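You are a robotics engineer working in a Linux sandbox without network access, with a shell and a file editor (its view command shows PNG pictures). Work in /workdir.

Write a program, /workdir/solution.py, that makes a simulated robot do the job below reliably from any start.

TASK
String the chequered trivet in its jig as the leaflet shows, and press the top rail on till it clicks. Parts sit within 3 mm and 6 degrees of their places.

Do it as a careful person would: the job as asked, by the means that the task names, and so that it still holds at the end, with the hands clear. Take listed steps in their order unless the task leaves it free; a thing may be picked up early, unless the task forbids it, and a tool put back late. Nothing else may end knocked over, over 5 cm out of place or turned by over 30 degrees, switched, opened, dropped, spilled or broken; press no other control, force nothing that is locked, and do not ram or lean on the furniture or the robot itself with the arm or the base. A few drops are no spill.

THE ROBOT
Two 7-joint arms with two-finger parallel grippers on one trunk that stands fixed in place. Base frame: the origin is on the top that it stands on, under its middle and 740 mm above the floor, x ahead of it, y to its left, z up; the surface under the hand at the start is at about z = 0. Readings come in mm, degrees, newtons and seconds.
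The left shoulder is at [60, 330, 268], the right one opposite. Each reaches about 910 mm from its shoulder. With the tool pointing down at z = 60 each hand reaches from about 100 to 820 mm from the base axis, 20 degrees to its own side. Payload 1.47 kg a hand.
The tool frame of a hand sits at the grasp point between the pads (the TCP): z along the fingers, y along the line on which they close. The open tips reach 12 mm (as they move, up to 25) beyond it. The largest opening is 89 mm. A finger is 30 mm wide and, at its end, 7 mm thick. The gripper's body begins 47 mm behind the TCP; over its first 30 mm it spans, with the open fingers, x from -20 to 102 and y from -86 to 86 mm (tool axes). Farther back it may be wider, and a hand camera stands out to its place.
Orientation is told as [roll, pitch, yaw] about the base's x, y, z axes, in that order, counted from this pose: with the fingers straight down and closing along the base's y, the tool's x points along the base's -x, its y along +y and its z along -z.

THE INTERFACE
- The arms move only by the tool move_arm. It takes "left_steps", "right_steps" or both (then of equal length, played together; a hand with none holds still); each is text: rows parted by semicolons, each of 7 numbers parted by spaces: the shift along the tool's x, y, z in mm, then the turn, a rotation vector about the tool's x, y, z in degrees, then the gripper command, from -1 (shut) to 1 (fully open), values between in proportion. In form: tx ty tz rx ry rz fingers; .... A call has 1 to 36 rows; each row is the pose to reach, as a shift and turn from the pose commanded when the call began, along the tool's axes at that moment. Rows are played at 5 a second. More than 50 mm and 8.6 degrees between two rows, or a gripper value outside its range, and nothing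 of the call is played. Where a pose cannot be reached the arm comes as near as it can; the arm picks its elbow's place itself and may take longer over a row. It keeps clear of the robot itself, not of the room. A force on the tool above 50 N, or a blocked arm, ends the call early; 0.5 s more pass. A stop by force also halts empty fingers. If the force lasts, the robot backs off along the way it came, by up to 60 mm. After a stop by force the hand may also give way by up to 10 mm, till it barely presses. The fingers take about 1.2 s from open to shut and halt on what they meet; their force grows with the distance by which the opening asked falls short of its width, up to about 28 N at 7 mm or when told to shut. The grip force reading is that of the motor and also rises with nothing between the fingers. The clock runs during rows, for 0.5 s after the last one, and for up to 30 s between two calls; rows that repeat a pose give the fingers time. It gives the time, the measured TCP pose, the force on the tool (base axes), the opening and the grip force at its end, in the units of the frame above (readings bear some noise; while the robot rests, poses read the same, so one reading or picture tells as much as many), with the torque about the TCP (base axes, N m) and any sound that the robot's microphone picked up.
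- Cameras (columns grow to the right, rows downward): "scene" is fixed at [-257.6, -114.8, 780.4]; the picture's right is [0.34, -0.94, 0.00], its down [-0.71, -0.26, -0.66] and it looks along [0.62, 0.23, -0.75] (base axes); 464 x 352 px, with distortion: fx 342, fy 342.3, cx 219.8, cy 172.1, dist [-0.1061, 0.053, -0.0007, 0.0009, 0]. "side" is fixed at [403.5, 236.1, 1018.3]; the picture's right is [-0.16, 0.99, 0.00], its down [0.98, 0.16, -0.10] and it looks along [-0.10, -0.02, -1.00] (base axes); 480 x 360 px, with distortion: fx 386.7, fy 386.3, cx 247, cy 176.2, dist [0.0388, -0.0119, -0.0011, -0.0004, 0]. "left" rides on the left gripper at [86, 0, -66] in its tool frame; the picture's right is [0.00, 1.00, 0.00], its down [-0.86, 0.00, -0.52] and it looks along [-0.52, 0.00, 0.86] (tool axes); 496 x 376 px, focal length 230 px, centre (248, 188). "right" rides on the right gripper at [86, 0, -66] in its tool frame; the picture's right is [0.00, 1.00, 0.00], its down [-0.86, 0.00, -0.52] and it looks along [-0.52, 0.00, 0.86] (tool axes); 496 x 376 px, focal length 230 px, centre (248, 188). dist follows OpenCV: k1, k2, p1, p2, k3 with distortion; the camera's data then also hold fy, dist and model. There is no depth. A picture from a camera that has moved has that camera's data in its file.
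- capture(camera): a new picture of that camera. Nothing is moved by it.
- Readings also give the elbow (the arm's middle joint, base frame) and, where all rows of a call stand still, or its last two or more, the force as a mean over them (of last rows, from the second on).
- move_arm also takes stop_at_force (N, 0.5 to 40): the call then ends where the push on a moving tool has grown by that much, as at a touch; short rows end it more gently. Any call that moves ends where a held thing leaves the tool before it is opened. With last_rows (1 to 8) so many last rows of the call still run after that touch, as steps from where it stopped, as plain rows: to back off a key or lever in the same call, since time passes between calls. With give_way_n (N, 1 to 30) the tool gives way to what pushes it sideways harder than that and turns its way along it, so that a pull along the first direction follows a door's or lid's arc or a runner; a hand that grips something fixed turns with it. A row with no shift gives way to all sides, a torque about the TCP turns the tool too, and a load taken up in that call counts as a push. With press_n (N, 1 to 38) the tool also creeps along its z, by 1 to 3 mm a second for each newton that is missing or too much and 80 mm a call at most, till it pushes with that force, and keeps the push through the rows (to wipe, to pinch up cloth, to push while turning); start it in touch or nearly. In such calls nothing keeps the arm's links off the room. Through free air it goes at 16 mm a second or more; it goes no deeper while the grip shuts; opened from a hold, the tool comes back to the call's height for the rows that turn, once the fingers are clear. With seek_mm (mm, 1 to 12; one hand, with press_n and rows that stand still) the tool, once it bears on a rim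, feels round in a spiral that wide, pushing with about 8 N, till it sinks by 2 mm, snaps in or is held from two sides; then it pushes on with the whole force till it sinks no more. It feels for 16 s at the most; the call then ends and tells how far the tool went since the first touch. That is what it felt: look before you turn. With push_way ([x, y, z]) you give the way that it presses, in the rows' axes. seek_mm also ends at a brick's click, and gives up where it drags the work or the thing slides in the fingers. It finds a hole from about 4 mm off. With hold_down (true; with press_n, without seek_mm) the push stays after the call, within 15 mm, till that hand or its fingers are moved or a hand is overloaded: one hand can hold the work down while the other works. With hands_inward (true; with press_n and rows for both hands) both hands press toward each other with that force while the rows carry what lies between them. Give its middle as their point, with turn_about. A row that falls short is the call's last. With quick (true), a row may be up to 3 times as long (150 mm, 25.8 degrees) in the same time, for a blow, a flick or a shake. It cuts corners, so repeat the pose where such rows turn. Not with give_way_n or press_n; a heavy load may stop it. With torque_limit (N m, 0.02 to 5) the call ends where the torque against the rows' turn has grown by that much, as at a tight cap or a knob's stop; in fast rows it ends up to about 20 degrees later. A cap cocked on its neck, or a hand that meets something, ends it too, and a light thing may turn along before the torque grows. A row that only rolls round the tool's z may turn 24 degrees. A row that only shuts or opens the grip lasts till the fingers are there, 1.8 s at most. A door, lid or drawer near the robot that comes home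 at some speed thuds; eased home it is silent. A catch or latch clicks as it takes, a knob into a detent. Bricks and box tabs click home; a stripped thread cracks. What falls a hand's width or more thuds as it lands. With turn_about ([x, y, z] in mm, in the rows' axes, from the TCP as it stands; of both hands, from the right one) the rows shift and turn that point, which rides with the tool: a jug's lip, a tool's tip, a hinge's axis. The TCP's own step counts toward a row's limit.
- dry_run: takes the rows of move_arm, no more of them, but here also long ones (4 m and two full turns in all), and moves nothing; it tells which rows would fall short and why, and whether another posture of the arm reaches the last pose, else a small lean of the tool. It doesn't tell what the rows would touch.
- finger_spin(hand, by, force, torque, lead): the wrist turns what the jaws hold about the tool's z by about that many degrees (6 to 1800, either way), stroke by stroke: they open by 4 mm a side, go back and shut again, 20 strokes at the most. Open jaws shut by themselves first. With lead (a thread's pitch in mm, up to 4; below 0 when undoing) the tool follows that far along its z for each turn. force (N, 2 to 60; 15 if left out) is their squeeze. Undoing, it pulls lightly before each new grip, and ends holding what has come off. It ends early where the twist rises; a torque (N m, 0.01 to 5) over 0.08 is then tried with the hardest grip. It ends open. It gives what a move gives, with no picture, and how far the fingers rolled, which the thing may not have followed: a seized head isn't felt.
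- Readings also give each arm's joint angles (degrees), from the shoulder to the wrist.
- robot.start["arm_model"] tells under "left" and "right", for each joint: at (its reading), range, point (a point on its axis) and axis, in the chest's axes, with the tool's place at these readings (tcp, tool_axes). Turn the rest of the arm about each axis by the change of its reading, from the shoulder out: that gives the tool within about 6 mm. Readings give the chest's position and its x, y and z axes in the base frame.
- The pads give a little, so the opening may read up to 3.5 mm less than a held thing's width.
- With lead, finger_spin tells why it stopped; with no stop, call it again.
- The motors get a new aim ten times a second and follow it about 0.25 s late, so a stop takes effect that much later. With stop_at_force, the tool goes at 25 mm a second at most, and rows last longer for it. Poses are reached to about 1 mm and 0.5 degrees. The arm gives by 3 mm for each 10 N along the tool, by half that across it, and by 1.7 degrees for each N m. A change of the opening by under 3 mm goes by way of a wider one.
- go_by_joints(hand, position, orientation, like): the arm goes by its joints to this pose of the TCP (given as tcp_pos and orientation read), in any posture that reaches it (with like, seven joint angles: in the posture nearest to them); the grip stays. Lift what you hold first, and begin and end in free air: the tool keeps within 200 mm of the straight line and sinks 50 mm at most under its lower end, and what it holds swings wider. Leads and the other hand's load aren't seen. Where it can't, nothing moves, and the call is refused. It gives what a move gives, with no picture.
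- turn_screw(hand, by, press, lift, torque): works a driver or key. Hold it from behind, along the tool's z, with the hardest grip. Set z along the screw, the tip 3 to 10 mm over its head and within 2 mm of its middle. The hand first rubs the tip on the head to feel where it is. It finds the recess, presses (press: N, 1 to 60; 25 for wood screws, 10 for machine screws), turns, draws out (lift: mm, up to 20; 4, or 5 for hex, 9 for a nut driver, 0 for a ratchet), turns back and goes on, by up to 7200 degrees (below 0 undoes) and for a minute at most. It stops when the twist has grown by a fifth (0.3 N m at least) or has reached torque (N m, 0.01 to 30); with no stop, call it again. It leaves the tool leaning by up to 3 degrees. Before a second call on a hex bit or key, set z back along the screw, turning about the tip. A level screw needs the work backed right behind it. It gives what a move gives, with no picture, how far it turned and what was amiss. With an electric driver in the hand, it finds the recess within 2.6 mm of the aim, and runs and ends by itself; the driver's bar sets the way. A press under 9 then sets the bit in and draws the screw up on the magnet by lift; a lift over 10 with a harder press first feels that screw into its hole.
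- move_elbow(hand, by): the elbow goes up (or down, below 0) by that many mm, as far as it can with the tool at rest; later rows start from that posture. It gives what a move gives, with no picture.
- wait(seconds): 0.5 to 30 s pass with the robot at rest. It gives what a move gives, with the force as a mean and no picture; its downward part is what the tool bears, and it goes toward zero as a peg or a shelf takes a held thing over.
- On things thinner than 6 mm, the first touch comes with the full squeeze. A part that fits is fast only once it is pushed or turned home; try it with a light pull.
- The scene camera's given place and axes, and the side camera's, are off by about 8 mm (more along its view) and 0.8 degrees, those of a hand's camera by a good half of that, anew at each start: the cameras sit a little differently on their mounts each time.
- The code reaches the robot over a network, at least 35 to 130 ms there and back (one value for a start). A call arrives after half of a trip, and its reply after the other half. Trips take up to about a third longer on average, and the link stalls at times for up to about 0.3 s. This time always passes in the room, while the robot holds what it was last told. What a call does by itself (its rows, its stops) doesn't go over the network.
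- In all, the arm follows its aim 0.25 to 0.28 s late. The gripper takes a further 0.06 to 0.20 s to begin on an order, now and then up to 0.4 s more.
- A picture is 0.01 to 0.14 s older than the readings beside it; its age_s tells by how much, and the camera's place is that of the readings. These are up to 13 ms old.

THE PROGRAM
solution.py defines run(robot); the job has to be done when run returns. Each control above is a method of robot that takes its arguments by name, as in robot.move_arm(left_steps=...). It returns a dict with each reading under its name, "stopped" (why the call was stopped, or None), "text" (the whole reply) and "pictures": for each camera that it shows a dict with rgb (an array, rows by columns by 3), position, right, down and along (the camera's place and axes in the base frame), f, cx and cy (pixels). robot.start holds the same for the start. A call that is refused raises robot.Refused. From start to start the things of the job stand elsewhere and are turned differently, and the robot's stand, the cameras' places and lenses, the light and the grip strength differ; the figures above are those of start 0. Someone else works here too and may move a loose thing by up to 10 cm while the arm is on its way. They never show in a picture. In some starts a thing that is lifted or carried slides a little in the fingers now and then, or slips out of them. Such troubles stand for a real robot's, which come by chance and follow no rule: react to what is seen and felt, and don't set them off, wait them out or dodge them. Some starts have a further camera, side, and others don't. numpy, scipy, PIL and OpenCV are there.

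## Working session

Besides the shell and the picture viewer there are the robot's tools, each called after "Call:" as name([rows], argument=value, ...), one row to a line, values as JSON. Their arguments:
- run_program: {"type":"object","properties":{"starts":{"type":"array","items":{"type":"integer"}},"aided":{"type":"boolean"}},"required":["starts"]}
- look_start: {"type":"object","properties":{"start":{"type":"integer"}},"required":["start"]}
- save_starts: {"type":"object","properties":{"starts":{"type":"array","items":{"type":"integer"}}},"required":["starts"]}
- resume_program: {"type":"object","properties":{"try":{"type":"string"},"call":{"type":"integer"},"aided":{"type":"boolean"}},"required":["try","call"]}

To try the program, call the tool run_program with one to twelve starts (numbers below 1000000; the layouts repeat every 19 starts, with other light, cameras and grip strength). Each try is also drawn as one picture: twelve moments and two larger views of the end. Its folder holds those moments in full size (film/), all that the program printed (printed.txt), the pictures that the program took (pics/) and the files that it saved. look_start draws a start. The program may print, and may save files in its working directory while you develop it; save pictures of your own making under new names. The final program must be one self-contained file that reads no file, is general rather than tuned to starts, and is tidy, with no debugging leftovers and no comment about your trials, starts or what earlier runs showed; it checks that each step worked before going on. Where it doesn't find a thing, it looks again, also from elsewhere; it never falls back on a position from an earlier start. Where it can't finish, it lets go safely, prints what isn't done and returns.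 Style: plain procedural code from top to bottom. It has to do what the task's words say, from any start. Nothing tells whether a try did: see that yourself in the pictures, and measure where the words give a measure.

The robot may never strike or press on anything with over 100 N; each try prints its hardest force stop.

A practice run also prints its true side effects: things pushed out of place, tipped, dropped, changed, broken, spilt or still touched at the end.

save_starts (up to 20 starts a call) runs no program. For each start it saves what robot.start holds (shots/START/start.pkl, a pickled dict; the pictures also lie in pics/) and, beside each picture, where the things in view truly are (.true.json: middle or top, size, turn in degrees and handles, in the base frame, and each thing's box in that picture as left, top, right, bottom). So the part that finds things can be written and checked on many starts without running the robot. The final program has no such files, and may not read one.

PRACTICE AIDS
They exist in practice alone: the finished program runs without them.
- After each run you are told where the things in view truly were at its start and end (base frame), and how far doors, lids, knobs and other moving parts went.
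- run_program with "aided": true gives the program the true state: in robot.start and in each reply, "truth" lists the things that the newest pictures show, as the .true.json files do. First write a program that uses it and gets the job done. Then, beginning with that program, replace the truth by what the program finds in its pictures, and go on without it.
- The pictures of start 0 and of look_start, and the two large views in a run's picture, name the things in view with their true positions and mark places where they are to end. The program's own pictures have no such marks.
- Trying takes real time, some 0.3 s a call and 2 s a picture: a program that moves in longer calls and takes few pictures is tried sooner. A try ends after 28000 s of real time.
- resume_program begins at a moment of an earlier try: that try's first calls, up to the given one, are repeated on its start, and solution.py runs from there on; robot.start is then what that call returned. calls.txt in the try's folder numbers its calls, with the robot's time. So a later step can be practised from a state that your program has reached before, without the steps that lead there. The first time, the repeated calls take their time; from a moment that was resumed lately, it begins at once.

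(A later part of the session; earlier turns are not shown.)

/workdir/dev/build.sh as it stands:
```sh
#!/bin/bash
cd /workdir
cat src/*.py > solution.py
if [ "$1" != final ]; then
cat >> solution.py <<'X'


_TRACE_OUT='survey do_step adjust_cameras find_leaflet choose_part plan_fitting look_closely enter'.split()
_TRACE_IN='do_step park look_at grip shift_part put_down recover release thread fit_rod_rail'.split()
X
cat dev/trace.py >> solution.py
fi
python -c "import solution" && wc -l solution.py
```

```bash
cd /workdir && cat src/f_task.py
```

```text
# ---------------------------------------------------------------- picking

def is_upright(work, part):
    """Whether the part stands as it is to sit in the trivet."""
    upside_down = part.kind == 'top rail' and work.rail_holes[2] > 0.5
    return abs(part.size[2] - SIZES[part.kind][2]) < 1 and not upside_down


def choose_part(work, kind):
    """The part of this kind that is best to fetch next; it is searched for if none is known."""
    def known():
        if kind == 'rod rail' and work.holder_full:
            return [rod_rail_in_holder(work)] if work.holder is not None else []
        return [part for part in work.parts if part.kind == kind and part.tries < 6]

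    if not search(work, known):
        raise GiveUp(f'no {kind} part that can be picked up was found')
    if kind == 'rod rail' and work.holder_full:
        return known()[0]
    hand = min(work.arms, key=lambda arm: arm.parked).pose[:3]
    return min(known(), key=lambda part: (part.tries + (part.doubt > 3000) + 0.5 * (not is_upright(work, part)),
                                          np.linalg.norm(part.centre - hand)))


def look_closely(work, view, part):
    """The part as this close view shows it, placed by its holes where it has some on top, or None."""
    found = [other for other in take_in(work, view) if other.kind == part.kind]
    if part.kind == 'rod rail' and work.holder_full:
        if work.holder is None or fit_outline(view, work.holder, (4, 2, 1)).match < 0.5:
            return None
        return rod_rail_in_holder(work)
    seen = min(found, key=lambda other: np.linalg.norm(other.centre - part.centre), default=None)
    if seen is None or np.linalg.norm(seen.centre - part.centre) > 60:
        return None
    work.parts = [other for other in work.parts if separation([box_of(other)], [box_of(seen)]) > -3] + [seen]
    holes = top_holes(view, seen)
    if seen.kind == 'top rail' and seen.size[0] > 100:
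        if len(holes) >= 3:
            work.rail_holes = np.array([0.0, 0.0, 1.0])
    elif holes:
        seen.centre[:2] += np.mean([place - expected for place, expected in holes], 0)[:2]
    return seen


def upright_grasp(part, yaw, offset):
    """The pose that grips an upright part from above, set off by offset along the direction yaw."""
    foot = part.centre[2] - part.size[2] / 2
    return np.r_[part.centre[:2] + offset * turn_z(yaw)[:2, 0], foot + GRIP_HEIGHTS[part.kind], 0, 0, yaw]


def carry_start(grasp, load):
    """The pose straight above the grasp at which the load clears the blocks on the table."""
    centre, axes, half = hand_boxes(grasp, 0, load)[-1]
    return at_height(grasp, grasp[2] + max(10, 62 - centre[2] + np.abs(axes[:, 2]) @ half))


def plan_transfer(work, arm, part, grasp, gap, goal, lowest):
    """The way to the pose above the grasp, if the arm can then grip the part, carry it to goal and lower it."""
    boxes, load = obstacles(work), in_tool_frame(box_of(part), grasp)
    hover = at_height(grasp, max(HOVER, grasp[2] + 60))
    down, lifted = line(hover, grasp, 15), carry_start(grasp, load)
    if not is_clear(boxes, down[::-1] + [hover], gap):
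        return None
    full, work.holder_full = work.holder_full, False
    carry = route(work, arm, lifted, goal, obstacles(work, part), part.size[1], load)
    work.holder_full = full
    make_room_for(work, arm)
    way = carry and route(work, arm, arm.pose, hover, boxes)
    if way and can_follow(work, arm, way + [grasp]) and can_follow(
            work, arm, way[2::3] + [hover, grasp, lifted] + carry + [goal, lowest, lowest]):
        return way
    return None


def plan_fitting(work, part, step):
    """An arm and a grasp from above with which the upright part can be taken straight to its place, or None."""
    choices = []
    for arm, flip, sense in product(work.arms, (0, 180), (1, -1)):
        grasp = upright_grasp(part, part.yaw + flip, sense * step.offset)
        seat = np.r_[on_thing(work.jig, (step.along + step.offset, 0, 0))[:2], step.foot + GRIP_HEIGHTS[step.kind],
                     0, 0, work.jig.yaw + (sense < 0) * 180]
        turn = abs(polar(arm, grasp)[2] - polar(arm, seat)[2]) + abs(polar(arm, grasp)[2] - polar(arm, arm.pose)[2])
        cost = strain(arm, at_height(grasp, HOVER)) + strain(arm, grasp) + strain(arm, seat)
        choices.append((cost + turn / 200 + 2 * arm.parked, arm, grasp, seat, sense))
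    for cost, arm, grasp, seat, sense in sorted(choices, key=lambda choice: choice[0]):
        above = at_height(seat, GRIP_HEIGHTS[step.kind] + (62 if step.kind == 'rod rail' else ROD_TIPS + 16))
        for gap in (OPEN, 19.0):
            if cost < np.inf and is_clear(obstacles(work), [grasp], gap):
                way = plan_transfer(work, arm, part, grasp, gap, above, seat)
                if way:
                    return SimpleNamespace(arm=arm, way=way, gap=gap, yaw=grasp[5], offset=sense * step.offset,
                                           above=above)
                break
    return None


def grip(work, arm, part, grasp, gap, width):
    """Go down round the part, shut the fingers on it and lift it."""
    move(work, arm, at_height(grasp, max(arm.pose[2], grasp[2] + 60)), gap=gap)
    tips_clear = part.centre[2] + part.size[2] / 2 + FINGER_TIPS + 15
    settle(work, arm, at_height(grasp, max(tips_clear, 75, grasp[2] + 20)))
    work.lost_at = part.centre
    if shows_table(take_view(work, arm), part) > 0.4 and part.kind != 'rod rail':
        raise Setback('the part is no longer where it was seen')
    if move(work, arm, grasp, touch=8):
        raise Setback('the fingers met something on the way down')
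    set_fingers(work, arm, 0)
    if not -0.4 * width < arm.opening - width < 3:
        raise Setback('the fingers did not shut on the part')
    work.parts = [other for other in work.parts if other is not part]
    work.holder_full &= part.kind != 'rod rail'
    work.lost_at, arm.width = None, width
    centre, axes, half = in_tool_frame(box_of(part), arm.measured)
    arm.load = (centre * [1, 0, 1], axes, half)
    play(work, arm, line(arm.pose, at_height(grasp, grasp[2] + 12), 6)
         + line(at_height(grasp, grasp[2] + 12), carry_start(grasp, arm.load), 20))


def carry(work, arm, goal):
    way = route(work, arm, arm.pose, goal, obstacles(work), arm.width, arm.load)
    if way is None:
        raise Setback('there is no clear way for the part')
    play(work, arm, way)


def release(work, arm, gap=OPEN):
    """Open the fingers and take the hand straight up."""
    arm.load = None
    set_fingers(work, arm, gap)
    move(work, arm, at_height(arm.pose, max(HOVER, arm.pose[2] + 40)), 25)


def put_down(work, arm, pose):
    """Carry the load over pose, lower it till it stands on the table, and let go."""
    carry(work, arm, carry_start(pose, arm.load))
    settle(work, arm, at_height(pose, pose[2] + 15))
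    move(work, arm, at_height(pose, pose[2] - 1.5), touch=4)
    release(work, arm, arm.width + 10)


def free_places(work):
    """Clear places on the table from which an arm can take a part to the jig."""
    boxes, places = obstacles(work)[1:], []
    for along, behind in product(range(-300, 301, 40), range(-200, 101, 40)):
        place = leaflet_points(np.r_[work.jig.centre[:2], work.leaflet[2]], (along, behind, 0))
        fetchable = any(270 < np.linalg.norm(place[:2] - shoulder) < 600
                        and np.linalg.norm(work.jig.centre[:2] - shoulder) < 640 for shoulder in SHOULDERS.values())
        room = separation([box_of(make_thing('place', (1, 1, 120), *place[:2], 0))], boxes)
        if fetchable and room > 35 and place[0] > 130:
            places.append((place, min(room, 70)))
    return places


def placing_poses(work, arm, grasp, load, tip):
    """Poses, with costs, that set the load on a free place after pitching the hand by tip."""
    poses = []
    for (place, room), twist in product(work.places, range(-135, 136, 45)):
        pose = np.r_[place, 0, grasp[4] + tip, polar(arm, np.r_[place, 0, 0, 0])[0] + 180 + twist]
        axes = tool_axes(pose)
        pose[:3] += [0, 0, np.abs(load[1] @ axes[2]) @ load[2]] - axes @ load[0]
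        turn = abs(polar(arm, pose)[2] - polar(arm, grasp)[2])
        poses.append((strain(arm, pose) + np.linalg.norm(pose[:2] - grasp[:2]) / 200 + turn / 150 - room / 20, pose))
    return sorted((item for item in poses if item[0] < np.inf), key=lambda item: item[0])


def leaning_grasps(work, part, tipping):
    """Grasps of a part, best first, as (arm, pose, width, tip): with tipping, those that can lay it over."""
    leans = ((-30, 90), (60, -90), (-40, 90), (50, -90)) if tipping else [
        (pitch, 0) for pitch in (0, 15, -15, 30, -30, 45, 60)]
    boxes, grasps = obstacles(work), []
    for arm, quarter, (pitch, tip) in product(work.arms, range(4), leans):
        width = part.size[1 - quarter % 2]
        if width > 50 or (tipping and quarter % 2):
            continue
        for aside, depth in sorted(product((0, 5, -5, 10, -10), (17, 21, 25, 28, 31)),
                                   key=lambda pad: abs(pad[0]) / 3 + pad[1]):
            pose = np.r_[part.centre, 0, pitch, part.yaw + 90 * quarter]
            pose[:3] -= tool_axes(pose) @ [aside, 0, depth]
            laid = np.r_[0, 0, 0, 0, pitch + tip, 0]
            laid[2] = part.size[0 if tipping else 2] / 2 - tool_axes(laid)[2] @ [aside, 0, depth]
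            holes = tool_axes(laid) @ tool_axes(pose).T @ work.rail_holes
            cost = strain(arm, pose) + abs(pitch) / 30 + depth / 6 + abs(aside) / 10 + quarter % 2 + arm.parked
            if cost == np.inf or (tipping and part.kind == 'top rail' and holes[2] > 0.5):
                break
            if is_clear(boxes[:1], [laid]) and is_clear(boxes, [pose], width + 9):
                grasps.append((cost, arm, pose, width, tip))
                break
    return [grasp[1:] for grasp in sorted(grasps, key=lambda grasp: grasp[0])]


def shift_part(work, part):
    """Set a part that is awkward to grip on a free place; one that is not upright is laid over on the way."""
    tipping = not is_upright(work, part)
    work.places = free_places(work)
    grasps = leaning_grasps(work, part, tipping)[:10]
    for arm, grasp, width, tip in grasps + (leaning_grasps(work, part, False)[:10] if tipping else []):
        load, boxes = in_tool_frame(box_of(part), grasp), obstacles(work, part)
        poses = (pose for _, pose in placing_poses(work, arm, grasp, load, tip)
                 if is_clear(boxes[1:], [pose, at_height(pose, pose[2] + 40)], width + 10, load, 10))
        for _, pose in zip(range(2), poses):
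            way = plan_transfer(work, arm, part, grasp, width + 9, carry_start(pose, load), pose)
            if way:
                play(work, arm, way, width + 9)
                grip(work, arm, part, grasp, width + 9, width)
                put_down(work, arm, pose)
                if part.kind == 'top rail':
                    work.rail_holes = tool_axes(pose) @ tool_axes(grasp).T @ work.rail_holes
                work.lost_at = hand_boxes(pose, 0, load)[-1][0]
                return


def look_round(work):
    """Look where a part was last lost or set down."""
    if work.lost_at is not None:
        place, work.lost_at = np.r_[work.lost_at[:2], 0], None
        for part in work.parts:
            part.doubt *= 2
        view = look_at(work, place, 330)
        if view:
            take_in(work, view)


def fetch(work, step):
    """Pick up a part for this step; returns the plan for fitting it."""
    for _ in range(30):
        look_round(work)
        part = choose_part(work, step.kind)
        plan = is_upright(work, part) and plan_fitting(work, part, step)
        if plan:
            play(work, plan.arm, plan.way, OPEN)
            seen = look_closely(work, take_view(work, plan.arm), part)
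            if seen and is_upright(work, seen) and np.linalg.norm(seen.centre - part.centre) < 12:
                turn = wrap(seen.yaw - plan.yaw, 180)
                grasp = upright_grasp(seen, plan.yaw + turn, plan.offset)
                if abs(turn) < 15 and is_clear(obstacles(work), line(grasp, at_height(grasp, HOVER), 15) + [grasp],
                                               plan.gap):
                    grip(work, plan.arm, seen, grasp, plan.gap, 3 if step.kind == 'rod rail' else 12)
                    return plan
        else:
            view = look_at(work, part.centre, 250, twist=(None, 90, -90)[part.tries % 3])
            seen = view and look_closely(work, view, part)
            if seen and not (is_upright(work, seen) and plan_fitting(work, seen, step)):
                shift_part(work, seen)
        (seen or part).tries += 1
    raise GiveUp(f'no {step.kind} part could be picked up')


# ---------------------------------------------------------------- fitting

def foot_pose(work, arm, step, foot, aside=(0, 0)):
    """The pose at which the held part is over its place in the jig with its foot at this height."""
    yaw = work.jig.yaw + 180 * (abs(wrap(arm.pose[5] - work.jig.yaw)) > 90)
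    pose = np.r_[on_thing(work.jig, (step.along + aside[0], aside[1], 0))[:2], foot + arm.load[2][2], 0, 0, yaw]
    pose[:3] -= tool_axes(pose) @ arm.load[0]
    return pose


def foot_height(arm):
    return arm.measured[2] - arm.load[0][2] - arm.load[2][2]


def enter(work, arm, step, mouth, depth, force):
    """Lower the held part till its foot is depth under the height mouth, trying beside where it is stopped."""
    clear = mouth + 12
    for aside in ((0, 0), (0, 0), (1.6, 0), (-1.6, 0), (0, 1.6), (0, -1.6), (3.2, 0), (-3.2, 0)):
        settle(work, arm, foot_pose(work, arm, step, clear, aside))
        if not move(work, arm, foot_pose(work, arm, step, mouth - depth, aside), touch=force):
            return aside
        clear = max(foot_height(arm), mouth) + 5
        move(work, arm, at_height(arm.pose, foot_pose(work, arm, step, clear)[2]))
    raise Setback('the part did not go in')


def fit_rod_rail(work, arm, step):
    """Stand the rod rail in the jig's slot."""
    aside = enter(work, arm, step, BRACKETS[2], 6, 10)
    if not move(work, arm, foot_pose(work, arm, step, step.foot - 5, aside), touch=12):
        raise Setback('the rod rail did not meet the floor of the slot')
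    release(work, arm)


def thread(work, arm, step):
    """Thread a block or the top rail on its rods and push it down to its seat."""
    aside = enter(work, arm, step, ROD_TIPS, 5, 5)
    aside = (aside[0] / 2, 0)
    lowest = ROD_TIPS + 3 - PALM - GRIP_HEIGHTS[step.kind]
    foot = max(step.foot - 4, lowest)
    work.heard = ''
    for force, wiggle in ((7, 0), (12, 1.2), (12, -1.2), (18, 0)):
        touched = move(work, arm, foot_pose(work, arm, step, foot, (aside[0] + wiggle, 0)), touch=force)
        if not touched or (foot_height(arm) < step.foot + 9 and (step.kind != 'top rail' or 'snap' in work.heard)):
            break
    height = foot_height(arm)
    release(work, arm)
    if height > max(step.foot, lowest) + 9 or height < step.foot - 3:
        raise GiveUp(f'a {step.kind} part did not come to sit at its height')


def recover(work):
    """After a setback: set down what a hand still holds, and take the hands up."""
    for arm in work.arms:
        if arm.load is not None:
            move(work, arm, at_height(arm.pose, max(arm.pose[2], HOVER + 15)), 15)
            work.places, load = free_places(work), arm.load
            for _, pose in placing_poses(work, arm, arm.pose, load, 0)[:20]:
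                way = route(work, arm, arm.pose, carry_start(pose, load), obstacles(work), arm.width, load)
                if way and is_clear(obstacles(work)[1:], [pose], OPEN, load, 10) and can_follow(work, arm, way + [pose]):
                    put_down(work, arm, pose)
                    work.lost_at = pose[:3]
                    break
            else:
                raise GiveUp('there is no place to set the part down')
        elif not arm.parked:
            set_fingers(work, arm, max(OPEN, arm.opening + 8))
            move(work, arm, at_height(arm.pose, max(arm.pose[2], HOVER)), 25)


def do_step(work, step):
    """Fetch and fit one part, trying anew after setbacks."""
    for attempt in range(10):
        try:
            if attempt:
                recover(work)
            plan = fetch(work, step)
            carry(work, plan.arm, plan.above)
            (fit_rod_rail if step.kind == 'rod rail' else thread)(work, plan.arm, step)
            return
        except Setback as setback:
            print(f'Trying again, as {setback}.')
    raise GiveUp(f'the {step.kind} part could not be fitted')


def run(robot):
    work = SimpleNamespace(robot=robot, arms=[], jig=None, leaflet=None, holder=None, holder_full=True, parts=[],
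                           done=0, heard='', lost_at=None, rail_holes=np.zeros(3))
    for name in SHOULDERS:
        model = robot.start['arm_model'][name]
        work.arms.append(SimpleNamespace(name=name, gap=88.8, load=None, width=0, parked=False, mount=np.zeros(6),
                                         wrist_sense=np.sign(model['axis'][6][2])))
    note_readings(work, robot.start)
    for arm in work.arms:
        arm.pose = arm.measured
    try:
        locate_jig(work)
        survey(work)
        for step in STEPS:
            do_step(work, step)
            work.done += 1
        print('The trivet is strung and the top rail has clicked.')
    except (GiveUp, Setback) as reason:
        print(f'Not done: {reason}. {work.done} of {len(STEPS)} parts are fitted.')
    for arm in work.arms:
        if not arm.parked and work.jig is not None:
            park(work, arm)
```

```bash
cd /workdir && dev/build.sh && ls runs
```

```text
1179 solution.py
002_start17
003_start17
004_start17
005_start17
006_start17
008_start36
008_start55
009_start112
009_start131
009_start150
009_start169
009_start17
009_start188
009_start74
009_start93
010_start17
010_start36
```

Call:
run_program(starts=[17,3,4], aided=true)

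```text
start 17: the program ran to its end; ended at 390 s after 296 calls; force stops 0; side effects: none; picture: runs/011_start17/film.png
truly, at the start (base frame, mm): rod rail middle [410.0, 182.0, 72.0], turned -88.0 degrees; large pale block middle [394.0, 321.0, 19.0], turned -70.0 degrees; large dark block middle [299.0, 126.0, 10.0], turned -163.0 degrees; large pale block middle [416.0, -32.0, 19.0], turned 150.0 degrees; large dark block middle [195.0, -191.0, 10.0], turned -69.0 degrees; large pale block middle [248.0, 121.0, 19.0], turned -114.0 degrees; large dark block middle [226.0, -67.0, 10.0], turned -118.0 degrees; large pale block middle [238.0, 200.0, 19.0], turned 136.0 degrees; large dark block middle [428.0, 54.0, 10.0], turned 77.0 degrees; large pale block middle [465.0, 112.0, 19.0], turned 174.0 degrees; large dark block middle [497.0, -278.0, 10.0], turned 148.0 degrees; large pale block middle [347.0, 173.0, 19.0], turned -31.0 degrees; large dark block middle [321.0, -284.0, 10.0], turned 138.0 degrees; top rail middle [414.0, -218.0, 10.0], turned 96.0 degrees; rail holder middle [410.0, 182.0, 13.0], turned -88.0 degrees; trivet leaflet middle [620.0, 61.0, 133.0], turned -91.0 degrees
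truly, at the end (base frame, mm): rod rail middle [330.0, -10.0, 68.0], turned -90.0 degrees; large pale block middle [330.0, 0.0, 91.0], turned -90.0 degrees; large dark block middle [330.0, -48.0, 81.0], turned 90.0 degrees; large pale block middle [331.0, -58.0, 52.0], turned 92.0 degrees; large dark block middle [330.0, -49.0, 100.0], turned -91.0 degrees; large pale block middle [331.0, -38.0, 52.0], turned -89.0 degrees; large dark block middle [330.0, -9.0, 62.0], turned -91.0 degrees; large pale block middle [330.0, -19.0, 91.0], turned 90.0 degrees; large dark block middle [330.0, -9.0, 43.0], turned 90.0 degrees; large pale block middle [330.0, 40.0, 52.0], turned 90.0 degrees; large dark block middle [330.0, 29.0, 100.0], turned -91.0 degrees; large pale block middle [331.0, 20.0, 52.0], turned -90.0 degrees; large dark block middle [329.0, 29.0, 81.0], turned 90.0 degrees; top rail middle [330.0, -10.0, 120.0], turned 90.0 degrees; ribbed roller middle [275.0, -795.0, 25.0], turned -90.0 degrees; ribbed roller middle [350.0, -795.0, 25.0], turned -90.0 degrees
The trivet is strung and the top rail has clicked.

start 3: the program ran to its end; ended at 600 s after 525 calls; force stops 0; side effects: none; picture: runs/011_start3/film.png
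truly, at the start (base frame, mm): rod rail middle [398.0, 356.0, 72.0], turned -103.0 degrees; large pale block middle [206.0, 160.0, 19.0], turned -18.0 degrees; large dark block middle [199.0, -64.0, 10.0], turned 70.0 degrees; large pale block middle [268.0, 235.0, 19.0], turned -8.0 degrees; large dark block middle [444.0, 173.0, 10.0], turned 66.0 degrees; large pale block middle [414.0, 229.0, 19.0], turned -24.0 degrees; large dark block middle [242.0, 75.0, 10.0], turned -66.0 degrees; large pale block middle [343.0, 201.0, 19.0], turned -102.0 degrees; large dark block middle [135.0, 15.0, 10.0], turned 2.0 degrees; large pale block middle [423.0, 19.0, 19.0], turned 168.0 degrees; large dark block middle [208.0, -301.0, 10.0], turned -99.0 degrees; large pale block middle [398.0, 107.0, 19.0], turned 55.0 degrees; large dark block middle [466.0, 72.0, 10.0], turned 129.0 degrees; top rail middle [375.0, -250.0, 10.0], turned 8.0 degrees; rail holder middle [398.0, 356.0, 13.0], turned -103.0 degrees; trivet leaflet middle [620.0, 86.0, 133.0], turned -89.0 degrees
truly, at the end (base frame, mm): rod rail middle [330.0, 90.0, 68.0], turned -90.0 degrees; large pale block middle [330.0, 139.0, 52.0], turned -90.0 degrees; large dark block middle [199.0, -64.0, 10.0], turned 70.0 degrees; large pale block middle [331.0, 120.0, 52.0], turned -90.0 degrees; large dark block middle [444.0, 173.0, 10.0], turned 66.0 degrees; large pale block middle [330.0, 80.0, 91.0], turned -90.0 degrees; large dark block middle [330.0, 90.0, 43.0], turned -90.0 degrees; large pale block middle [343.0, 201.0, 19.0], turned -102.0 degrees; large dark block middle [135.0, 15.0, 10.0], turned 2.0 degrees; large pale block middle [331.0, 60.0, 52.0], turned 90.0 degrees; large dark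 block middle [208.0, -301.0, 10.0], turned -99.0 degrees; large pale block middle [331.0, 41.0, 52.0], turned -90.0 degrees; large dark block middle [331.0, 90.0, 62.0], turned 90.0 degrees; top rail middle [375.0, -250.0, 10.0], turned 8.0 degrees; axle middle [460.0, -685.0, 69.0], turned -90.0 degrees; axle holder middle [460.0, -730.0, 18.0], turned -90.0 degrees
Trying again, as a move was refused: row 6 steps farther than a row can; nothing moved.
Trying again, as a move was refused: row 6 steps farther than a row can; nothing moved.
Trying again, as a move was refused: row 6 steps farther than a row can; nothing moved.
Trying again, as a move was refused: row 6 steps farther than a row can; nothing moved.
Trying again, as a move was refused: row 6 steps farther than a row can; nothing moved.
Trying again, as a move was refused: row 6 steps farther than a row can; nothing moved.
Trying again, as a move was refused: row 6 steps farther than a row can; nothing moved.
Trying again, as a move was refused: row 6 steps farther than a row can; nothing moved.
Trying again, as a move was refused: row 6 steps farther than a row can; nothing moved.
Trying again, as a move was refused: row 6 steps farther than a row can; nothing moved.
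Not done: the pale part could not be fitted. 8 of 14 parts are fitted.

start 4: the program ran to its end; ended at 423 s after 381 calls; force stops 0; side effects: none; picture: runs/011_start4/film.png
truly, at the start (base frame, mm): rod rail middle [329.0, 171.0, 72.0], turned -112.0 degrees; large pale block middle [119.0, -76.0, 19.0], turned -114.0 degrees; large dark block middle [379.0, -259.0, 10.0], turned -65.0 degrees; large pale block middle [394.0, -74.0, 19.0], turned -38.0 degrees; large dark block middle [215.0, -97.0, 10.0], turned -153.0 degrees; large pale block middle [215.0, 75.0, 19.0], turned -162.0 degrees; large dark block middle [318.0, -244.0, 10.0], turned -175.0 degrees; large pale block middle [242.0, 150.0, 19.0], turned -103.0 degrees; large dark block middle [486.0, -323.0, 10.0], turned -42.0 degrees; large pale block middle [355.0, -71.0, 19.0], turned -164.0 degrees; large dark block middle [362.0, -342.0, 10.0], turned -84.0 degrees; large pale block middle [276.0, 313.0, 19.0], turned 67.0 degrees; large dark block middle [405.0, 9.0, 10.0], turned -17.0 degrees; top rail middle [328.0, -443.0, 10.0], turned -79.0 degrees; trivet leaflet middle [572.0, -22.0, 133.0], turned -91.0 degrees; rail holder middle [329.0, 171.0, 13.0], turned -112.0 degrees
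truly, at the end (base frame, mm): rod rail middle [278.0, -65.0, 75.0], turned -90.0 degrees; large pale block middle [119.0, -76.0, 19.0], turned -114.0 degrees; large dark block middle [379.0, -259.0, 10.0], turned -65.0 degrees; large pale block middle [394.0, -74.0, 19.0], turned -38.0 degrees; large dark block middle [215.0, -97.0, 10.0], turned -153.0 degrees; large pale block middle [215.0, 75.0, 19.0], turned -162.0 degrees; large dark block middle [318.0, -244.0, 10.0], turned -175.0 degrees; large pale block middle [242.0, 150.0, 19.0], turned -103.0 degrees; large dark block middle [486.0, -323.0, 10.0], turned -42.0 degrees; large pale block middle [172.0, -87.0, 10.0], turned 131.0 degrees; large dark block middle [362.0, -342.0, 10.0], turned -84.0 degrees; large pale block middle [276.0, 313.0, 19.0], turned 67.0 degrees; large dark block middle [405.0, 9.0, 10.0], turned -17.0 degrees; top rail middle [328.0, -443.0, 10.0], turned -79.0 degrees; ribbed roller middle [225.0, -845.0, 25.0], turned -90.0 degrees; ribbed roller middle [300.0, -845.0, 25.0], turned -90.0 degrees
Trying again, as the part did not go in.
Trying again, as the part did not go in.
Trying again, as the part did not go in.
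Trying again, as the part did not go in.
Trying again, as the part did not go in.
Trying again, as the part did not go in.
Not done: a pale part did not come to sit at its height. 1 of 14 parts are fitted.
```

```bash
cd /workdir && cut -c1-260 runs/011_start4/out.txt | head -90; tail -1 runs/011_start*/out.txt
```

```text
0 << find_leaflet (.,.,.,.) = ([476.0 -10.0 269.0],1.0)
0 >> look_at [292.0 198.0 7.0] 430 (left) -110.00
0 >> park right
0   #1 dry right hand would fall short: row 20, 21, 22, 23, 24, 25, 26, 27, 28, 29, 30, 31, 32, 33, 34, 35, 36 (row 20: the arm would meet the robot's body; short by 3.0 mm and 131.0 degrees; another posture of the arm reaches the last pose)
0   #2 dry right hand would fall short: row 19, 20, 21, 22, 23, 24, 25, 26, 27, 28, 29, 30, 31, 32, 33, 34, 35, 36 (row 19: the arm would meet the robot's body; short by 4.0 mm and 131.0 degrees; another posture of the arm reaches the last p
0   #3 dry right hand would fall short: row 23, 24, 25, 26, 27, 28, 29, 30, 31, 32, 33, 34, 35, 36 (row 23: the arm would meet the robot's body; short by 4.0 mm and 132.0 degrees; another posture of the arm reaches the last pose)
0   #4 dry right hand would fall short: row 18, 19, 20, 21, 22, 23, 24, 25, 26, 27, 28, 29, 30, 31, 32, 33, 34, 35, 36 (row 18: the arm would meet the robot's body; short by 8.0 mm and 126.0 degrees; another posture of the arm reaches the la
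0   #5 dry right hand would fall short: row 22, 23, 24, 25, 26, 27, 28, 29, 30, 31, 32, 33, 34, 35, 36 (row 22: the arm would meet the robot's body; short by 4.0 mm and 131.0 degrees; another posture of the arm reaches the last pose)
0   #6 dry right hand would fall short: row 18, 19, 20, 21, 22, 23, 24, 25, 26, 27, 28, 29, 30, 31, 32, 33, 34, 35, 36 (row 18: the arm would meet the robot's body; short by 3.0 mm and 126.0 degrees; another posture of the arm reaches the la
0   #7 dry right hand would fall short: row 25, 26, 27, 28, 29, 30, 31, 32, 33 (row 25: the arm would meet the robot's body; short by 5.0 mm and 138.0 degrees; another posture of the arm reaches the last pose)
0   #8 dry right hand would fall short: row 21, 22, 23, 24, 25, 26, 27, 28, 29, 30, 31, 32, 33, 34, 35, 36 (row 21: the arm would meet the robot's body; short by 5.0 mm and 130.0 degrees; another posture of the arm reaches the last pose)
0   #9 dry right hand would fall short: row 25, 26, 27, 28, 29, 30, 31, 32, 33, 34, 35 (row 25: the arm would meet the robot's body; short by 6.0 mm and 140.0 degrees; another posture of the arm reaches the last pose)
0   #10 dry right hand would fall short: row 20, 21, 22, 23, 24, 25, 26, 27, 28, 29, 30, 31, 32, 33, 34, 35, 36 (row 20: the arm would meet the robot's body; short by 5.0 mm and 135.0 degrees; another posture of the arm reaches the last pose)
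0   #11 dry right hand would fall short: row 25, 26, 27 (row 25: the arm would meet the robot's body; short by 6.0 mm and 151.0 degrees; another posture of the arm reaches the last pose)
0   #12 dry right hand would fall short: row 24, 25, 26, 27, 28, 29, 30, 31, 32, 33, 34, 35, 36 (row 24: the arm would meet the robot's body; short by 6.0 mm and 141.0 degrees; another posture of the arm reaches the last pose)
0   #13 dry every row is in reach
7   #14 mv l 9 [323.2, 253.9, 345.4] [0.0, 20.1, 60.6] F [1.3, -0.5, 0.5] gap 24.6 J [21, -35, -15, 129, 10, 92, -110]   
7   #15 capture {'camera': 'left'}
7 >> look_at [292.0 -52.0 7.0] 250 (left) -135.00
7   #16 dry every row is in reach
10   #17 mv l 9 [354.4, -50.4, 175.4] [-0.1, 19.8, 1.3] F [-0.8, -0.4, 0.1] gap 24.6 J [44, 15, 2, 106, 15, 73, -139]   
10   #18 capture {'camera': 'left'}
10 >> look_at [292.0 -52.0 7.0] 250 (left) -50.00
10   #19 dry every row is in reach
15   #20 mv l 12 [290.5, 9.0, 174.5] [-0.2, 20.0, 90.9] F [-0.2, -0.2, 0.0] gap 24.6 J [41, -20, 9, 151, 27, 36, -59]   
15   #21 capture {'camera': 'left'}
15 >> look_at [292.0 -52.0 7.0] 250 (left) 50.00
15   #22 dry every row is in reach
18   #23 mv l 8 [238.1, -23.0, 175.2] [-0.2, 20.0, 151.3] F [-0.1, 0.8, 0.3] gap 24.6 J [21, -29, 48, 152, 15, 34, 28]   
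18   #24 capture {'camera': 'left'}
18 >> look_at [292.0 -52.0 7.0] 250 (left) 135.00
18   #25 dry every row is in reach
22   #26 mv l 13 [261.5, -106.8, 173.9] [0.0, 20.1, -118.6] F [-0.3, 0.6, 0.5] gap 24.6 J [-47, -41, 104, 105, 23, 76, 111]   
22   #27 capture {'camera': 'left'}
22 >> look_at [292.0 -302.0 7.0] 430 (right) -110.00
22 >> park left
22   #28 dry every row is in reach
28   #29 mv l 17 [286.2, 555.4, 319.8] [0.0, 0.1, -44.9] F [0.1, 0.3, -0.8] gap 24.6 J [-45, -31, 0, 131, 0, 81, 90]   
28   #30 dry right hand would fall short: row 25, 26, 27, 28, 29, 30, 31, 32, 33 (row 25: the arm would meet the robot's body; short by 2.0 mm and 83.0 degrees; another posture of the arm reaches the last pose)
28   #31 dry right hand would fall short: row 23, 24, 25, 26, 27, 28, 29, 30, 31, 32 (row 23: the arm would meet the robot's body; short by 3.0 mm and 85.0 degrees; another posture of the arm reaches the last pose)
28   #32 dry right hand would fall short: row 23, 24, 25, 26, 27, 28, 29, 30, 31, 32 (row 23: the arm would meet the robot's body; short by 3.0 mm and 84.0 degrees; another posture of the arm reaches the last pose)
28   #33 dry right hand would fall short: row 25, 26, 27, 28, 29, 30, 31, 32, 33, 34, 35 (row 25: the arm would meet the robot's body; short by 2.0 mm and 93.0 degrees; another posture of the arm reaches the last pose)
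28   #34 dry right hand would fall short: row 25, 26, 27, 28, 29, 30, 31, 32, 33, 34, 35, 36 (row 25: the arm would meet the robot's body; short by 2.0 mm and 105.0 degrees; another posture of the arm reaches the last pose)
28   #35 dry right hand would fall short: row 25, 26, 27, 28, 29, 30, 31, 32 (row 25: the arm would meet the robot's body; short by 2.0 mm and 88.0 degrees; another posture of the arm reaches the last pose)
28   #36 dry right hand would fall short: row 25, 26, 27, 28, 29, 30, 31, 32 (row 25: the arm would meet the robot's body; short by 2.0 mm and 107.0 degrees; another posture of the arm reaches the last pose)
28   #37 dry right hand would fall short: row 21, 22, 23, 24, 25, 26, 27, 28, 29, 30 (row 21: the arm would meet the robot's body; short by 3.0 mm and 92.0 degrees; another posture of the arm reaches the last pose)
28   #38 dry right hand would fall short: row 25, 26, 27, 28 (row 25: the arm would meet the robot's body; short by 2.0 mm and 84.0 degrees; another posture of the arm reaches the last pose)
28   #39 dry right hand would fall short: row 25, 26, 27, 28 (row 25: the arm would meet the robot's body; short by 2.0 mm and 105.0 degrees; another posture of the arm reaches the last pose)
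28   #40 dry right hand would fall short: row 25, 26, 27, 28, 29, 30, 31 (row 25: the arm would meet the robot's body; short by 2.0 mm and 73.0 degrees; another posture of the arm reaches the last pose)
28   #41 dry right hand would fall short: row 21, 22, 23, 24, 25, 26, 27, 28, 29 (row 21: the arm would meet the robot's body; short by 3.0 mm and 85.0 degrees; another posture of the arm reaches the last pose)
28   #42 dry every row is in reach
33   #43 mv r 12 [414.5, -321.7, 299.4] [0.3, 2.4, -87.2] F [-0.5, -0.7, 0.1] gap 23.9 J [50, -34, -39, 128, -19, 79, -73]   
36   #44 mv r 12 [317.1, -298.5, 350.1] [0.2, 4.9, -173.2] F [0.7, 0.2, -0.6] gap 23.9 J [22, -48, -9, 136, -8, 87, 9]   
36   #45 capture {'camera': 'right'}
36 >> look_at [292.0 -52.0 7.0] 250 (right) -135.00
36   #46 dry every row is in reach
40   #47 mv r 11 [269.9, 4.2, 174.7] [0.0, 20.0, 110.0] F [0.8, -0.7, -0.1] gap 23.9 J [-7, 1, 73, 125, -15, 70, 143]   
40   #48 capture {'camera': 'right'}
40 >> look_at [292.0 -52.0 7.0] 250 (right) -50.00
40   #49 dry every row is in reach
44   #50 mv r 8 [231.4, -42.6, 174.4] [0.2, 19.8, 170.2] F [0.4, -0.6, 0.2] gap 23.9 J [28, -34, 42, 154, 4, 48, 73]   
44   #51 capture {'camera': 'right'}
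44 >> look_at [292.0 -52.0 7.0] 250 (right) 50.00
44   #52 dry every row is in reach
49   #53 mv r 17 [313.2, -110.1, 175.0] [0.2, 19.9, -69.8] F [-0.6, 0.4, 0.4] gap 23.9 J [68, -32, -37, 154, 1, 48, -76]   
49   #54 capture {'camera': 'right'}
49 >> look_at [292.0 -52.0 7.0] 250 (right) 135.00
49   #55 dry every row is in reach
52   #56 mv r 9 [352.0, -62.7, 175.1] [0.1, 20.0, -9.5] F [0.3, 0.4, 0.8] gap 23.9 J [93, 1, -58, 125, 15, 70, -143]   
52   #57 capture {'camera': 'right'}
52 << adjust_cameras (8) = ({left:[-1.5 3.3 3.3 0.2 0.6 -0.0],right:[-1.1 4.3 0.4 -0.1 0.1 -0.1]},0.25)
52 << adjust_cameras (8) = ({left:[-1.5 3.3 3.3 0.2 0.6 -0.0],right:[-1.1 4.3 0.4 -0.1 0.1 -0.1]},0.25)
52 << find_leaflet (10) = ([476.0 -21.1 269.5],0.95)
52 << survey = None
52 jig <jig [280.0 -60.1 7.0] y90 h14 m0.00 d0 t0> 90.00086867024226 leaflet [476.0 -21.1 269.5] holder <holder [329.0 172.3 9.0] y68 h18 m0.58 d0 t0>
52 parts <pale [275.9 314.6 19.5] y68 h39 m0.98 d679 t0> <top rail [328.0 -443.7 9.7] y101 h19 m0.98 d637 t0> <dark [362.1 -342.5 9.7] y96 h19 m0.96 d565 t0> <dark [406.0 8.7 9.7] y163 h19 m0.79 d789 t0> <pale [117.8 -76.8 19.5] y66 h39 m0.96 d575 t0> <dark [4
52 >> do_step <rod rail 0.0 14.0>
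52 << choose_part rod rail = <rod rail [329.0 172.3 72.0] y68 h108 m0.00 d0 t0>
52   #58 dry every row is in reach
52   #59 dry every row is in reach
52 << plan_fitting <rod rail [329.0 172.3 72.0] y68 h108 m0.00 d0 t0> <rod rail 0.0 14.0> = <plan right yaw 248 gap 24.0>
68   #60 mv r 14 [329.3, 171.4, 174.5] [0.2, -0.2, -112.3] F [0.0, 0.1, -0.6] gap 23.9 J [103, 31, -51, 96, 26, 65, -23]   
68   #61 capture {'camera': 'right'}
68 << look_closely . <rod rail [329.0 172.3 72.0] y68 h108 m0.00 d0 t0> = <rod rail [328.5 170.8 72.0] y68 h108 m0.00 d0 t0>
68 >> grip right <rod rail [328.5 170.8 72.0] y68 h108 m0.00 d0 t0> [328.5 170.8 86.0 0.0 0.0 247.8] 24.00 3
69   #62 mv r 1 [328.5, 170.3, 174.5] [0.1, -0.1, -112.2] F [-0.1, -0.4, 0.0] gap 23.9 J [103, 31, -51, 97, 26, 65, -23]   
70   #63 mv r 1 [328.9, 169.7, 166.6] [0.1, -0.1, -112.2] F [-0.1, 0.4, 0.8] gap 23.9 J [103, 31, -50, 98, 26, 64, -23]   
70   #64 capture {'camera': 'right'}
74   #65 mv r 17 [328.0, 170.0, 84.9] [0.1, -0.2, -112.2] F [-0.2, 1.3, -0.7] gap 23.9 J [100, 38, -46, 102, 32, 54, -26] 8  
76   #66 mv r 1 [327.8, 170.2, 86.2] [0.1, -0.1, -112.2] F [-0.7, 0.0, -0.9] gap 2.6 J [100, 37, -46, 102, 32, 55, -26]   tail: option used in invalid context -- 1
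```

View /workdir/runs/011_start17/film.png

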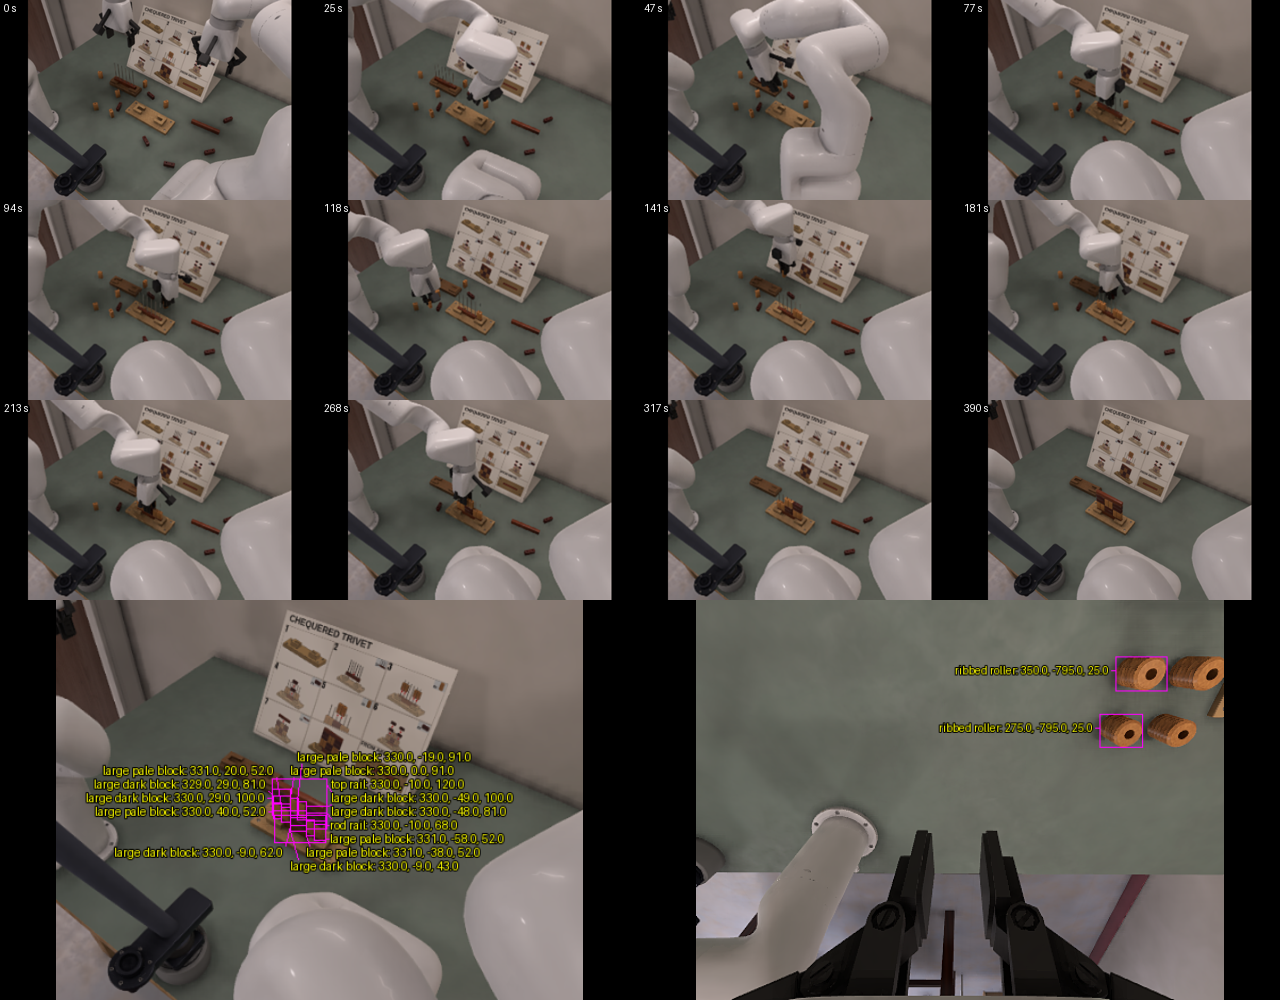

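```bash
cd /workdir && cut -c1-200 runs/011_start4/out.txt | sed -n 91,150p; for s in 17 3 4; do tail -n 1 runs/011_start$s/out.txt; done
```

```text
77   #67 mv r 4 [327.1, 170.1, 130.1] [0.1, -0.1, -112.2] F [-0.7, 1.0, -0.2] gap 2.6 J [103, 34, -49, 100, 29, 60, -25]   
79   #68 mv r 6 [279.6, -61.2, 129.4] [0.1, 0.1, -90.1] F [0.3, 0.0, -1.5] gap 2.6 J [105, -25, -55, 149, -27, 49, -18]   
79 >> fit_rod_rail right <rod rail 0.0 14.0>
80   #69 mv r 1 [279.7, -61.9, 110.0] [0.1, 0.1, -90.2] F [-0.2, -0.5, -0.5] gap 2.6 J [108, -22, -58, 151, -27, 45, -18]   
82   #70 mv r 4 [279.8, -60.8, 95.7] [0.1, 0.1, -90.2] F [0.1, 0.0, -0.5] gap 2.6 J [109, -19, -60, 151, -26, 41, -20] 10 STOP stopped in row 4 (right hand): the force on the tool changed by as much a
83   #71 mv r 1 [279.5, -60.4, 103.1] [0.1, 0.1, -90.1] F [-1.3, -0.2, -0.3] gap 2.6 J [108, -21, -59, 151, -26, 43, -19]   
84   #72 mv r 1 [279.8, -60.5, 103.0] [0.1, 0.1, -90.2] F [0.2, 0.0, 0.3] gap 2.6 J [108, -21, -59, 151, -26, 43, -19]   
85   #73 mv r 3 [280.1, -61.5, 94.5] [0.1, 0.4, -90.2] F [-0.4, -3.7, 5.7] gap 2.6 J [109, -19, -60, 152, -26, 41, -20] 10  
85 << enter right <rod rail 0.0 14.0> 30.00 6 10 = (0,0)
86   #74 mv r 3 [280.3, -62.5, 86.2] [-0.1, -0.2, -90.2] F [0.1, -3.4, 2.8] gap 2.6 J [110, -17, -62, 152, -24, 39, -21] 12 STOP stopped in row 3 (right hand): the force on the tool changed by as much
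86 >> release right
88   #75 mv r 1 [280.3, -62.5, 86.1] [0.0, -0.2, -90.2] F [-0.3, 0.3, -0.3] gap 24.1 J [110, -17, -62, 152, -24, 39, -21]   
89   #76 mv r 4 [279.4, -61.4, 174.9] [0.0, -0.1, -90.2] F [0.1, -1.0, -0.3] gap 24.1 J [103, -31, -49, 145, -27, 59, -17]   
89 << do_step <rod rail 0.0 14.0> = None
89 truth rod [280, -65, 75]y-90t7
89 truth rod [280, -65, 75]y-90t7
89 >> do_step <pale -48.75 33.4>
89 << choose_part pale = <pale [356.3 -72.2 19.5] y18 h39 m0.93 d580 t0>
89   #77 dry every row is in reach
89   #78 dry every row is in reach
89 << plan_fitting <pale [356.3 -72.2 19.5] y18 h39 m0.93 d580 t0> <pale -48.75 33.4> = <plan right yaw 198 gap 24.0>
92   #79 mv r 10 [356.6, -72.2, 174.3] [0.0, -0.1, -162.1] F [0.5, 0.5, 0.5] gap 24.1 J [91, -16, -48, 137, -15, 54, 35]   
92   #80 capture {'camera': 'right'}
92 << look_closely . <pale [356.3 -72.2 19.5] y18 h39 m0.93 d580 t0> = <pale [355.7 -71.7 19.5] y16 h39 m0.88 d424 t0>
92 >> grip right <pale [355.7 -71.7 19.5] y16 h39 m0.88 d424 t0> [355.7 -71.7 45.0 0.0 0.0 195.5] 24.00 12
94   #81 mv r 1 [355.0, -71.5, 173.7] [0.0, -0.1, -164.3] F [-0.2, 0.0, -0.9] gap 24.1 J [90, -16, -47, 138, -14, 54, 37]   
96   #82 mv r 4 [355.6, -71.6, 78.8] [0.0, -0.2, -164.3] F [0.6, -0.2, 0.7] gap 24.1 J [92, 1, -51, 144, 2, 36, 24]   
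96   #83 capture {'camera': 'right'}
98   #84 mv r 7 [354.9, -72.1, 43.9] [0.0, -0.2, -164.3] F [0.3, -0.7, 0.2] gap 24.1 J [94, 10, -51, 145, 16, 30, 14] 8  
99   #85 mv r 1 [354.9, -72.1, 43.9] [0.0, -0.1, -164.3] F [0.7, 0.3, 0.1] gap 12.5 J [94, 10, -51, 145, 16, 30, 14]   
101   #86 mv r 5 [355.6, -71.7, 105.7] [0.0, -0.1, -164.3] F [0.2, 0.2, -0.5] gap 12.5 J [95, -5, -54, 143, -7, 41, 30]   
104   #87 mv r 12 [280.1, -108.7, 183.0] [0.0, 0.0, -89.9] F [-0.3, -0.5, 0.2] gap 12.5 J [98, -43, -48, 149, -33, 66, -16]   
104 >> thread right <pale -48.75 33.4>
105   #88 mv r 1 [279.2, -109.8, 177.5] [0.0, 0.0, -89.9] F [-0.3, -0.3, -0.1] gap 12.5 J [98, -43, -48, 150, -34, 66, -16]   
106   #89 mv r 4 [280.2, -109.5, 169.0] [0.0, 0.0, -89.9] F [-0.5, -0.9, 1.0] gap 12.5 J [98, -42, -49, 151, -34, 64, -16] 5 STOP stopped in row 4 (right hand): the force on the tool changed by as muc
107   #90 mv r 1 [279.7, -109.7, 174.0] [0.0, 0.1, -90.0] F [0.2, 0.8, -0.9] gap 12.5 J [98, -42, -48, 150, -34, 65, -17]   
108   #91 mv r 1 [279.7, -109.7, 174.1] [0.0, 0.0, -90.0] F [0.5, -0.5, -0.2] gap 12.5 J [98, -42, -48, 150, -34, 65, -16]   
109   #92 mv r 3 [280.5, -109.7, 168.8] [0.0, 0.0, -89.9] F [0.2, -1.9, -0.3] gap 12.5 J [98, -41, -49, 151, -34, 64, -17] 5 STOP stopped in row 3 (right hand): the force on the tool changed by as muc
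110   #93 mv r 1 [280.0, -109.8, 173.4] [0.0, 0.1, -90.0] F [-1.0, 0.2, -0.5] gap 12.5 J [97, -42, -48, 151, -34, 64, -17]   
111   #94 mv r 1 [280.7, -108.1, 173.5] [0.0, 0.0, -90.0] F [-0.4, 0.0, 0.1] gap 12.5 J [98, -41, -48, 150, -33, 64, -17]   
112   #95 mv r 3 [280.2, -108.5, 168.8] [0.0, 0.0, -90.0] F [0.2, -0.3, 1.1] gap 12.5 J [97, -41, -49, 151, -34, 63, -17] 5 STOP stopped in row 3 (right hand): the force on the tool changed by as much
113   #96 mv r 1 [279.8, -108.7, 173.8] [0.0, 0.0, -90.0] F [-0.4, 0.2, 0.2] gap 12.5 J [97, -41, -48, 150, -33, 64, -17]   
114   #97 mv r 1 [279.8, -111.9, 173.8] [0.0, 0.1, -90.0] F [-0.3, 0.7, 0.5] gap 12.5 J [96, -42, -48, 151, -33, 64, -17]   
115   #98 mv r 3 [279.9, -111.5, 167.5] [0.0, 0.0, -90.0] F [0.6, 0.3, 0.4] gap 12.5 J [96, -41, -48, 151, -34, 63, -17] 5 STOP stopped in row 3 (right hand): the force on the tool changed by as much 
116   #99 mv r 1 [280.7, -111.3, 173.1] [0.0, 0.0, -90.0] F [0.1, 0.3, 0.6] gap 12.5 J [96, -42, -48, 151, -33, 64, -17]   
117   #100 mv r 1 [278.7, -109.8, 172.8] [0.0, 0.0, -89.9] F [-0.1, -0.6, -0.7] gap 12.5 J [96, -41, -48, 151, -33, 64, -17]   
118   #101 mv r 3 [279.5, -109.3, 168.7] [0.0, 0.0, -90.0] F [-0.2, -0.3, 0.9] gap 12.5 J [96, -41, -48, 151, -33, 63, -17] 5 STOP stopped in row 3 (right hand): the force on the tool changed by as mu
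119   #102 mv r 1 [278.3, -109.8, 173.3] [0.0, 0.0, -90.0] F [-1.0, 0.1, -0.2] gap 12.5 J [96, -41, -47, 151, -33, 64, -17]   
120   #103 mv r 1 [281.3, -109.0, 173.2] [0.0, 0.0, -90.0] F [-0.2, -0.3, 0.3] gap 12.5 J [96, -41, -48, 150, -33, 64, -18]   
121   #104 mv r 3 [281.3, -109.2, 168.9] [0.0, 0.0, -90.0] F [-0.4, 0.6, 0.8] gap 12.5 J [96, -40, -48, 151, -33, 63, -18] 5 STOP stopped in row 3 (right hand): the force on the tool changed by as muc
122   #105 mv r 1 [281.8, -109.7, 173.4] [0.0, 0.0, -90.0] F [0.3, -0.5, 0.1] gap 12.5 J [96, -41, -48, 150, -32, 64, -18]   
123   #106 mv r 1 [280.8, -106.6, 174.3] [0.0, 0.0, -90.0] F [1.1, -0.1, 0.0] gap 12.5 J [96, -40, -47, 150, -32, 64, -18]   
124   #107 mv r 3 [280.3, -106.4, 168.6] [0.0, 0.0, -90.0] F [-0.5, -0.5, 1.3] gap 12.5 J [96, -40, -48, 151, -32, 62, -18] 5 STOP stopped in row 3 (right hand): the force on the tool changed by as mu
125   #108 mv r 1 [279.9, -106.8, 173.5] [0.0, 0.0, -90.0] F [0.1, 0.5, 0.3] gap 12.5 J [96, -40, -47, 150, -32, 63, -18]   
126   #109 mv r 1 [279.7, -113.5, 173.4] [0.0, 0.0, -90.0] F [0.7, 0.2, -0.7] gap 12.5 J [95, -41, -47, 151, -32, 64, -18]   
127   #110 mv r 3 [280.6, -112.7, 166.4] [0.0, 0.0, -90.0] F [-0.1, 0.7, 1.1] gap 12.5 J [95, -40, -47, 152, -32, 62, -18] 5 STOP stopped in row 3 (right hand): the force on the tool changed by as muc
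128   #111 mv r 1 [279.9, -113.1, 171.3] [0.0, 0.0, -90.0] F [0.3, 1.6, -1.2] gap 12.5 J [95, -41, -47, 151, -32, 63, -18]   
128 !! enter Setback('the part did not go in')
128 !! thread Setback('the part did not go in')
128 >> recover
390 REAL 469 CPU 25
600 REAL 685 CPU 57
423 REAL 519 CPU 32
```

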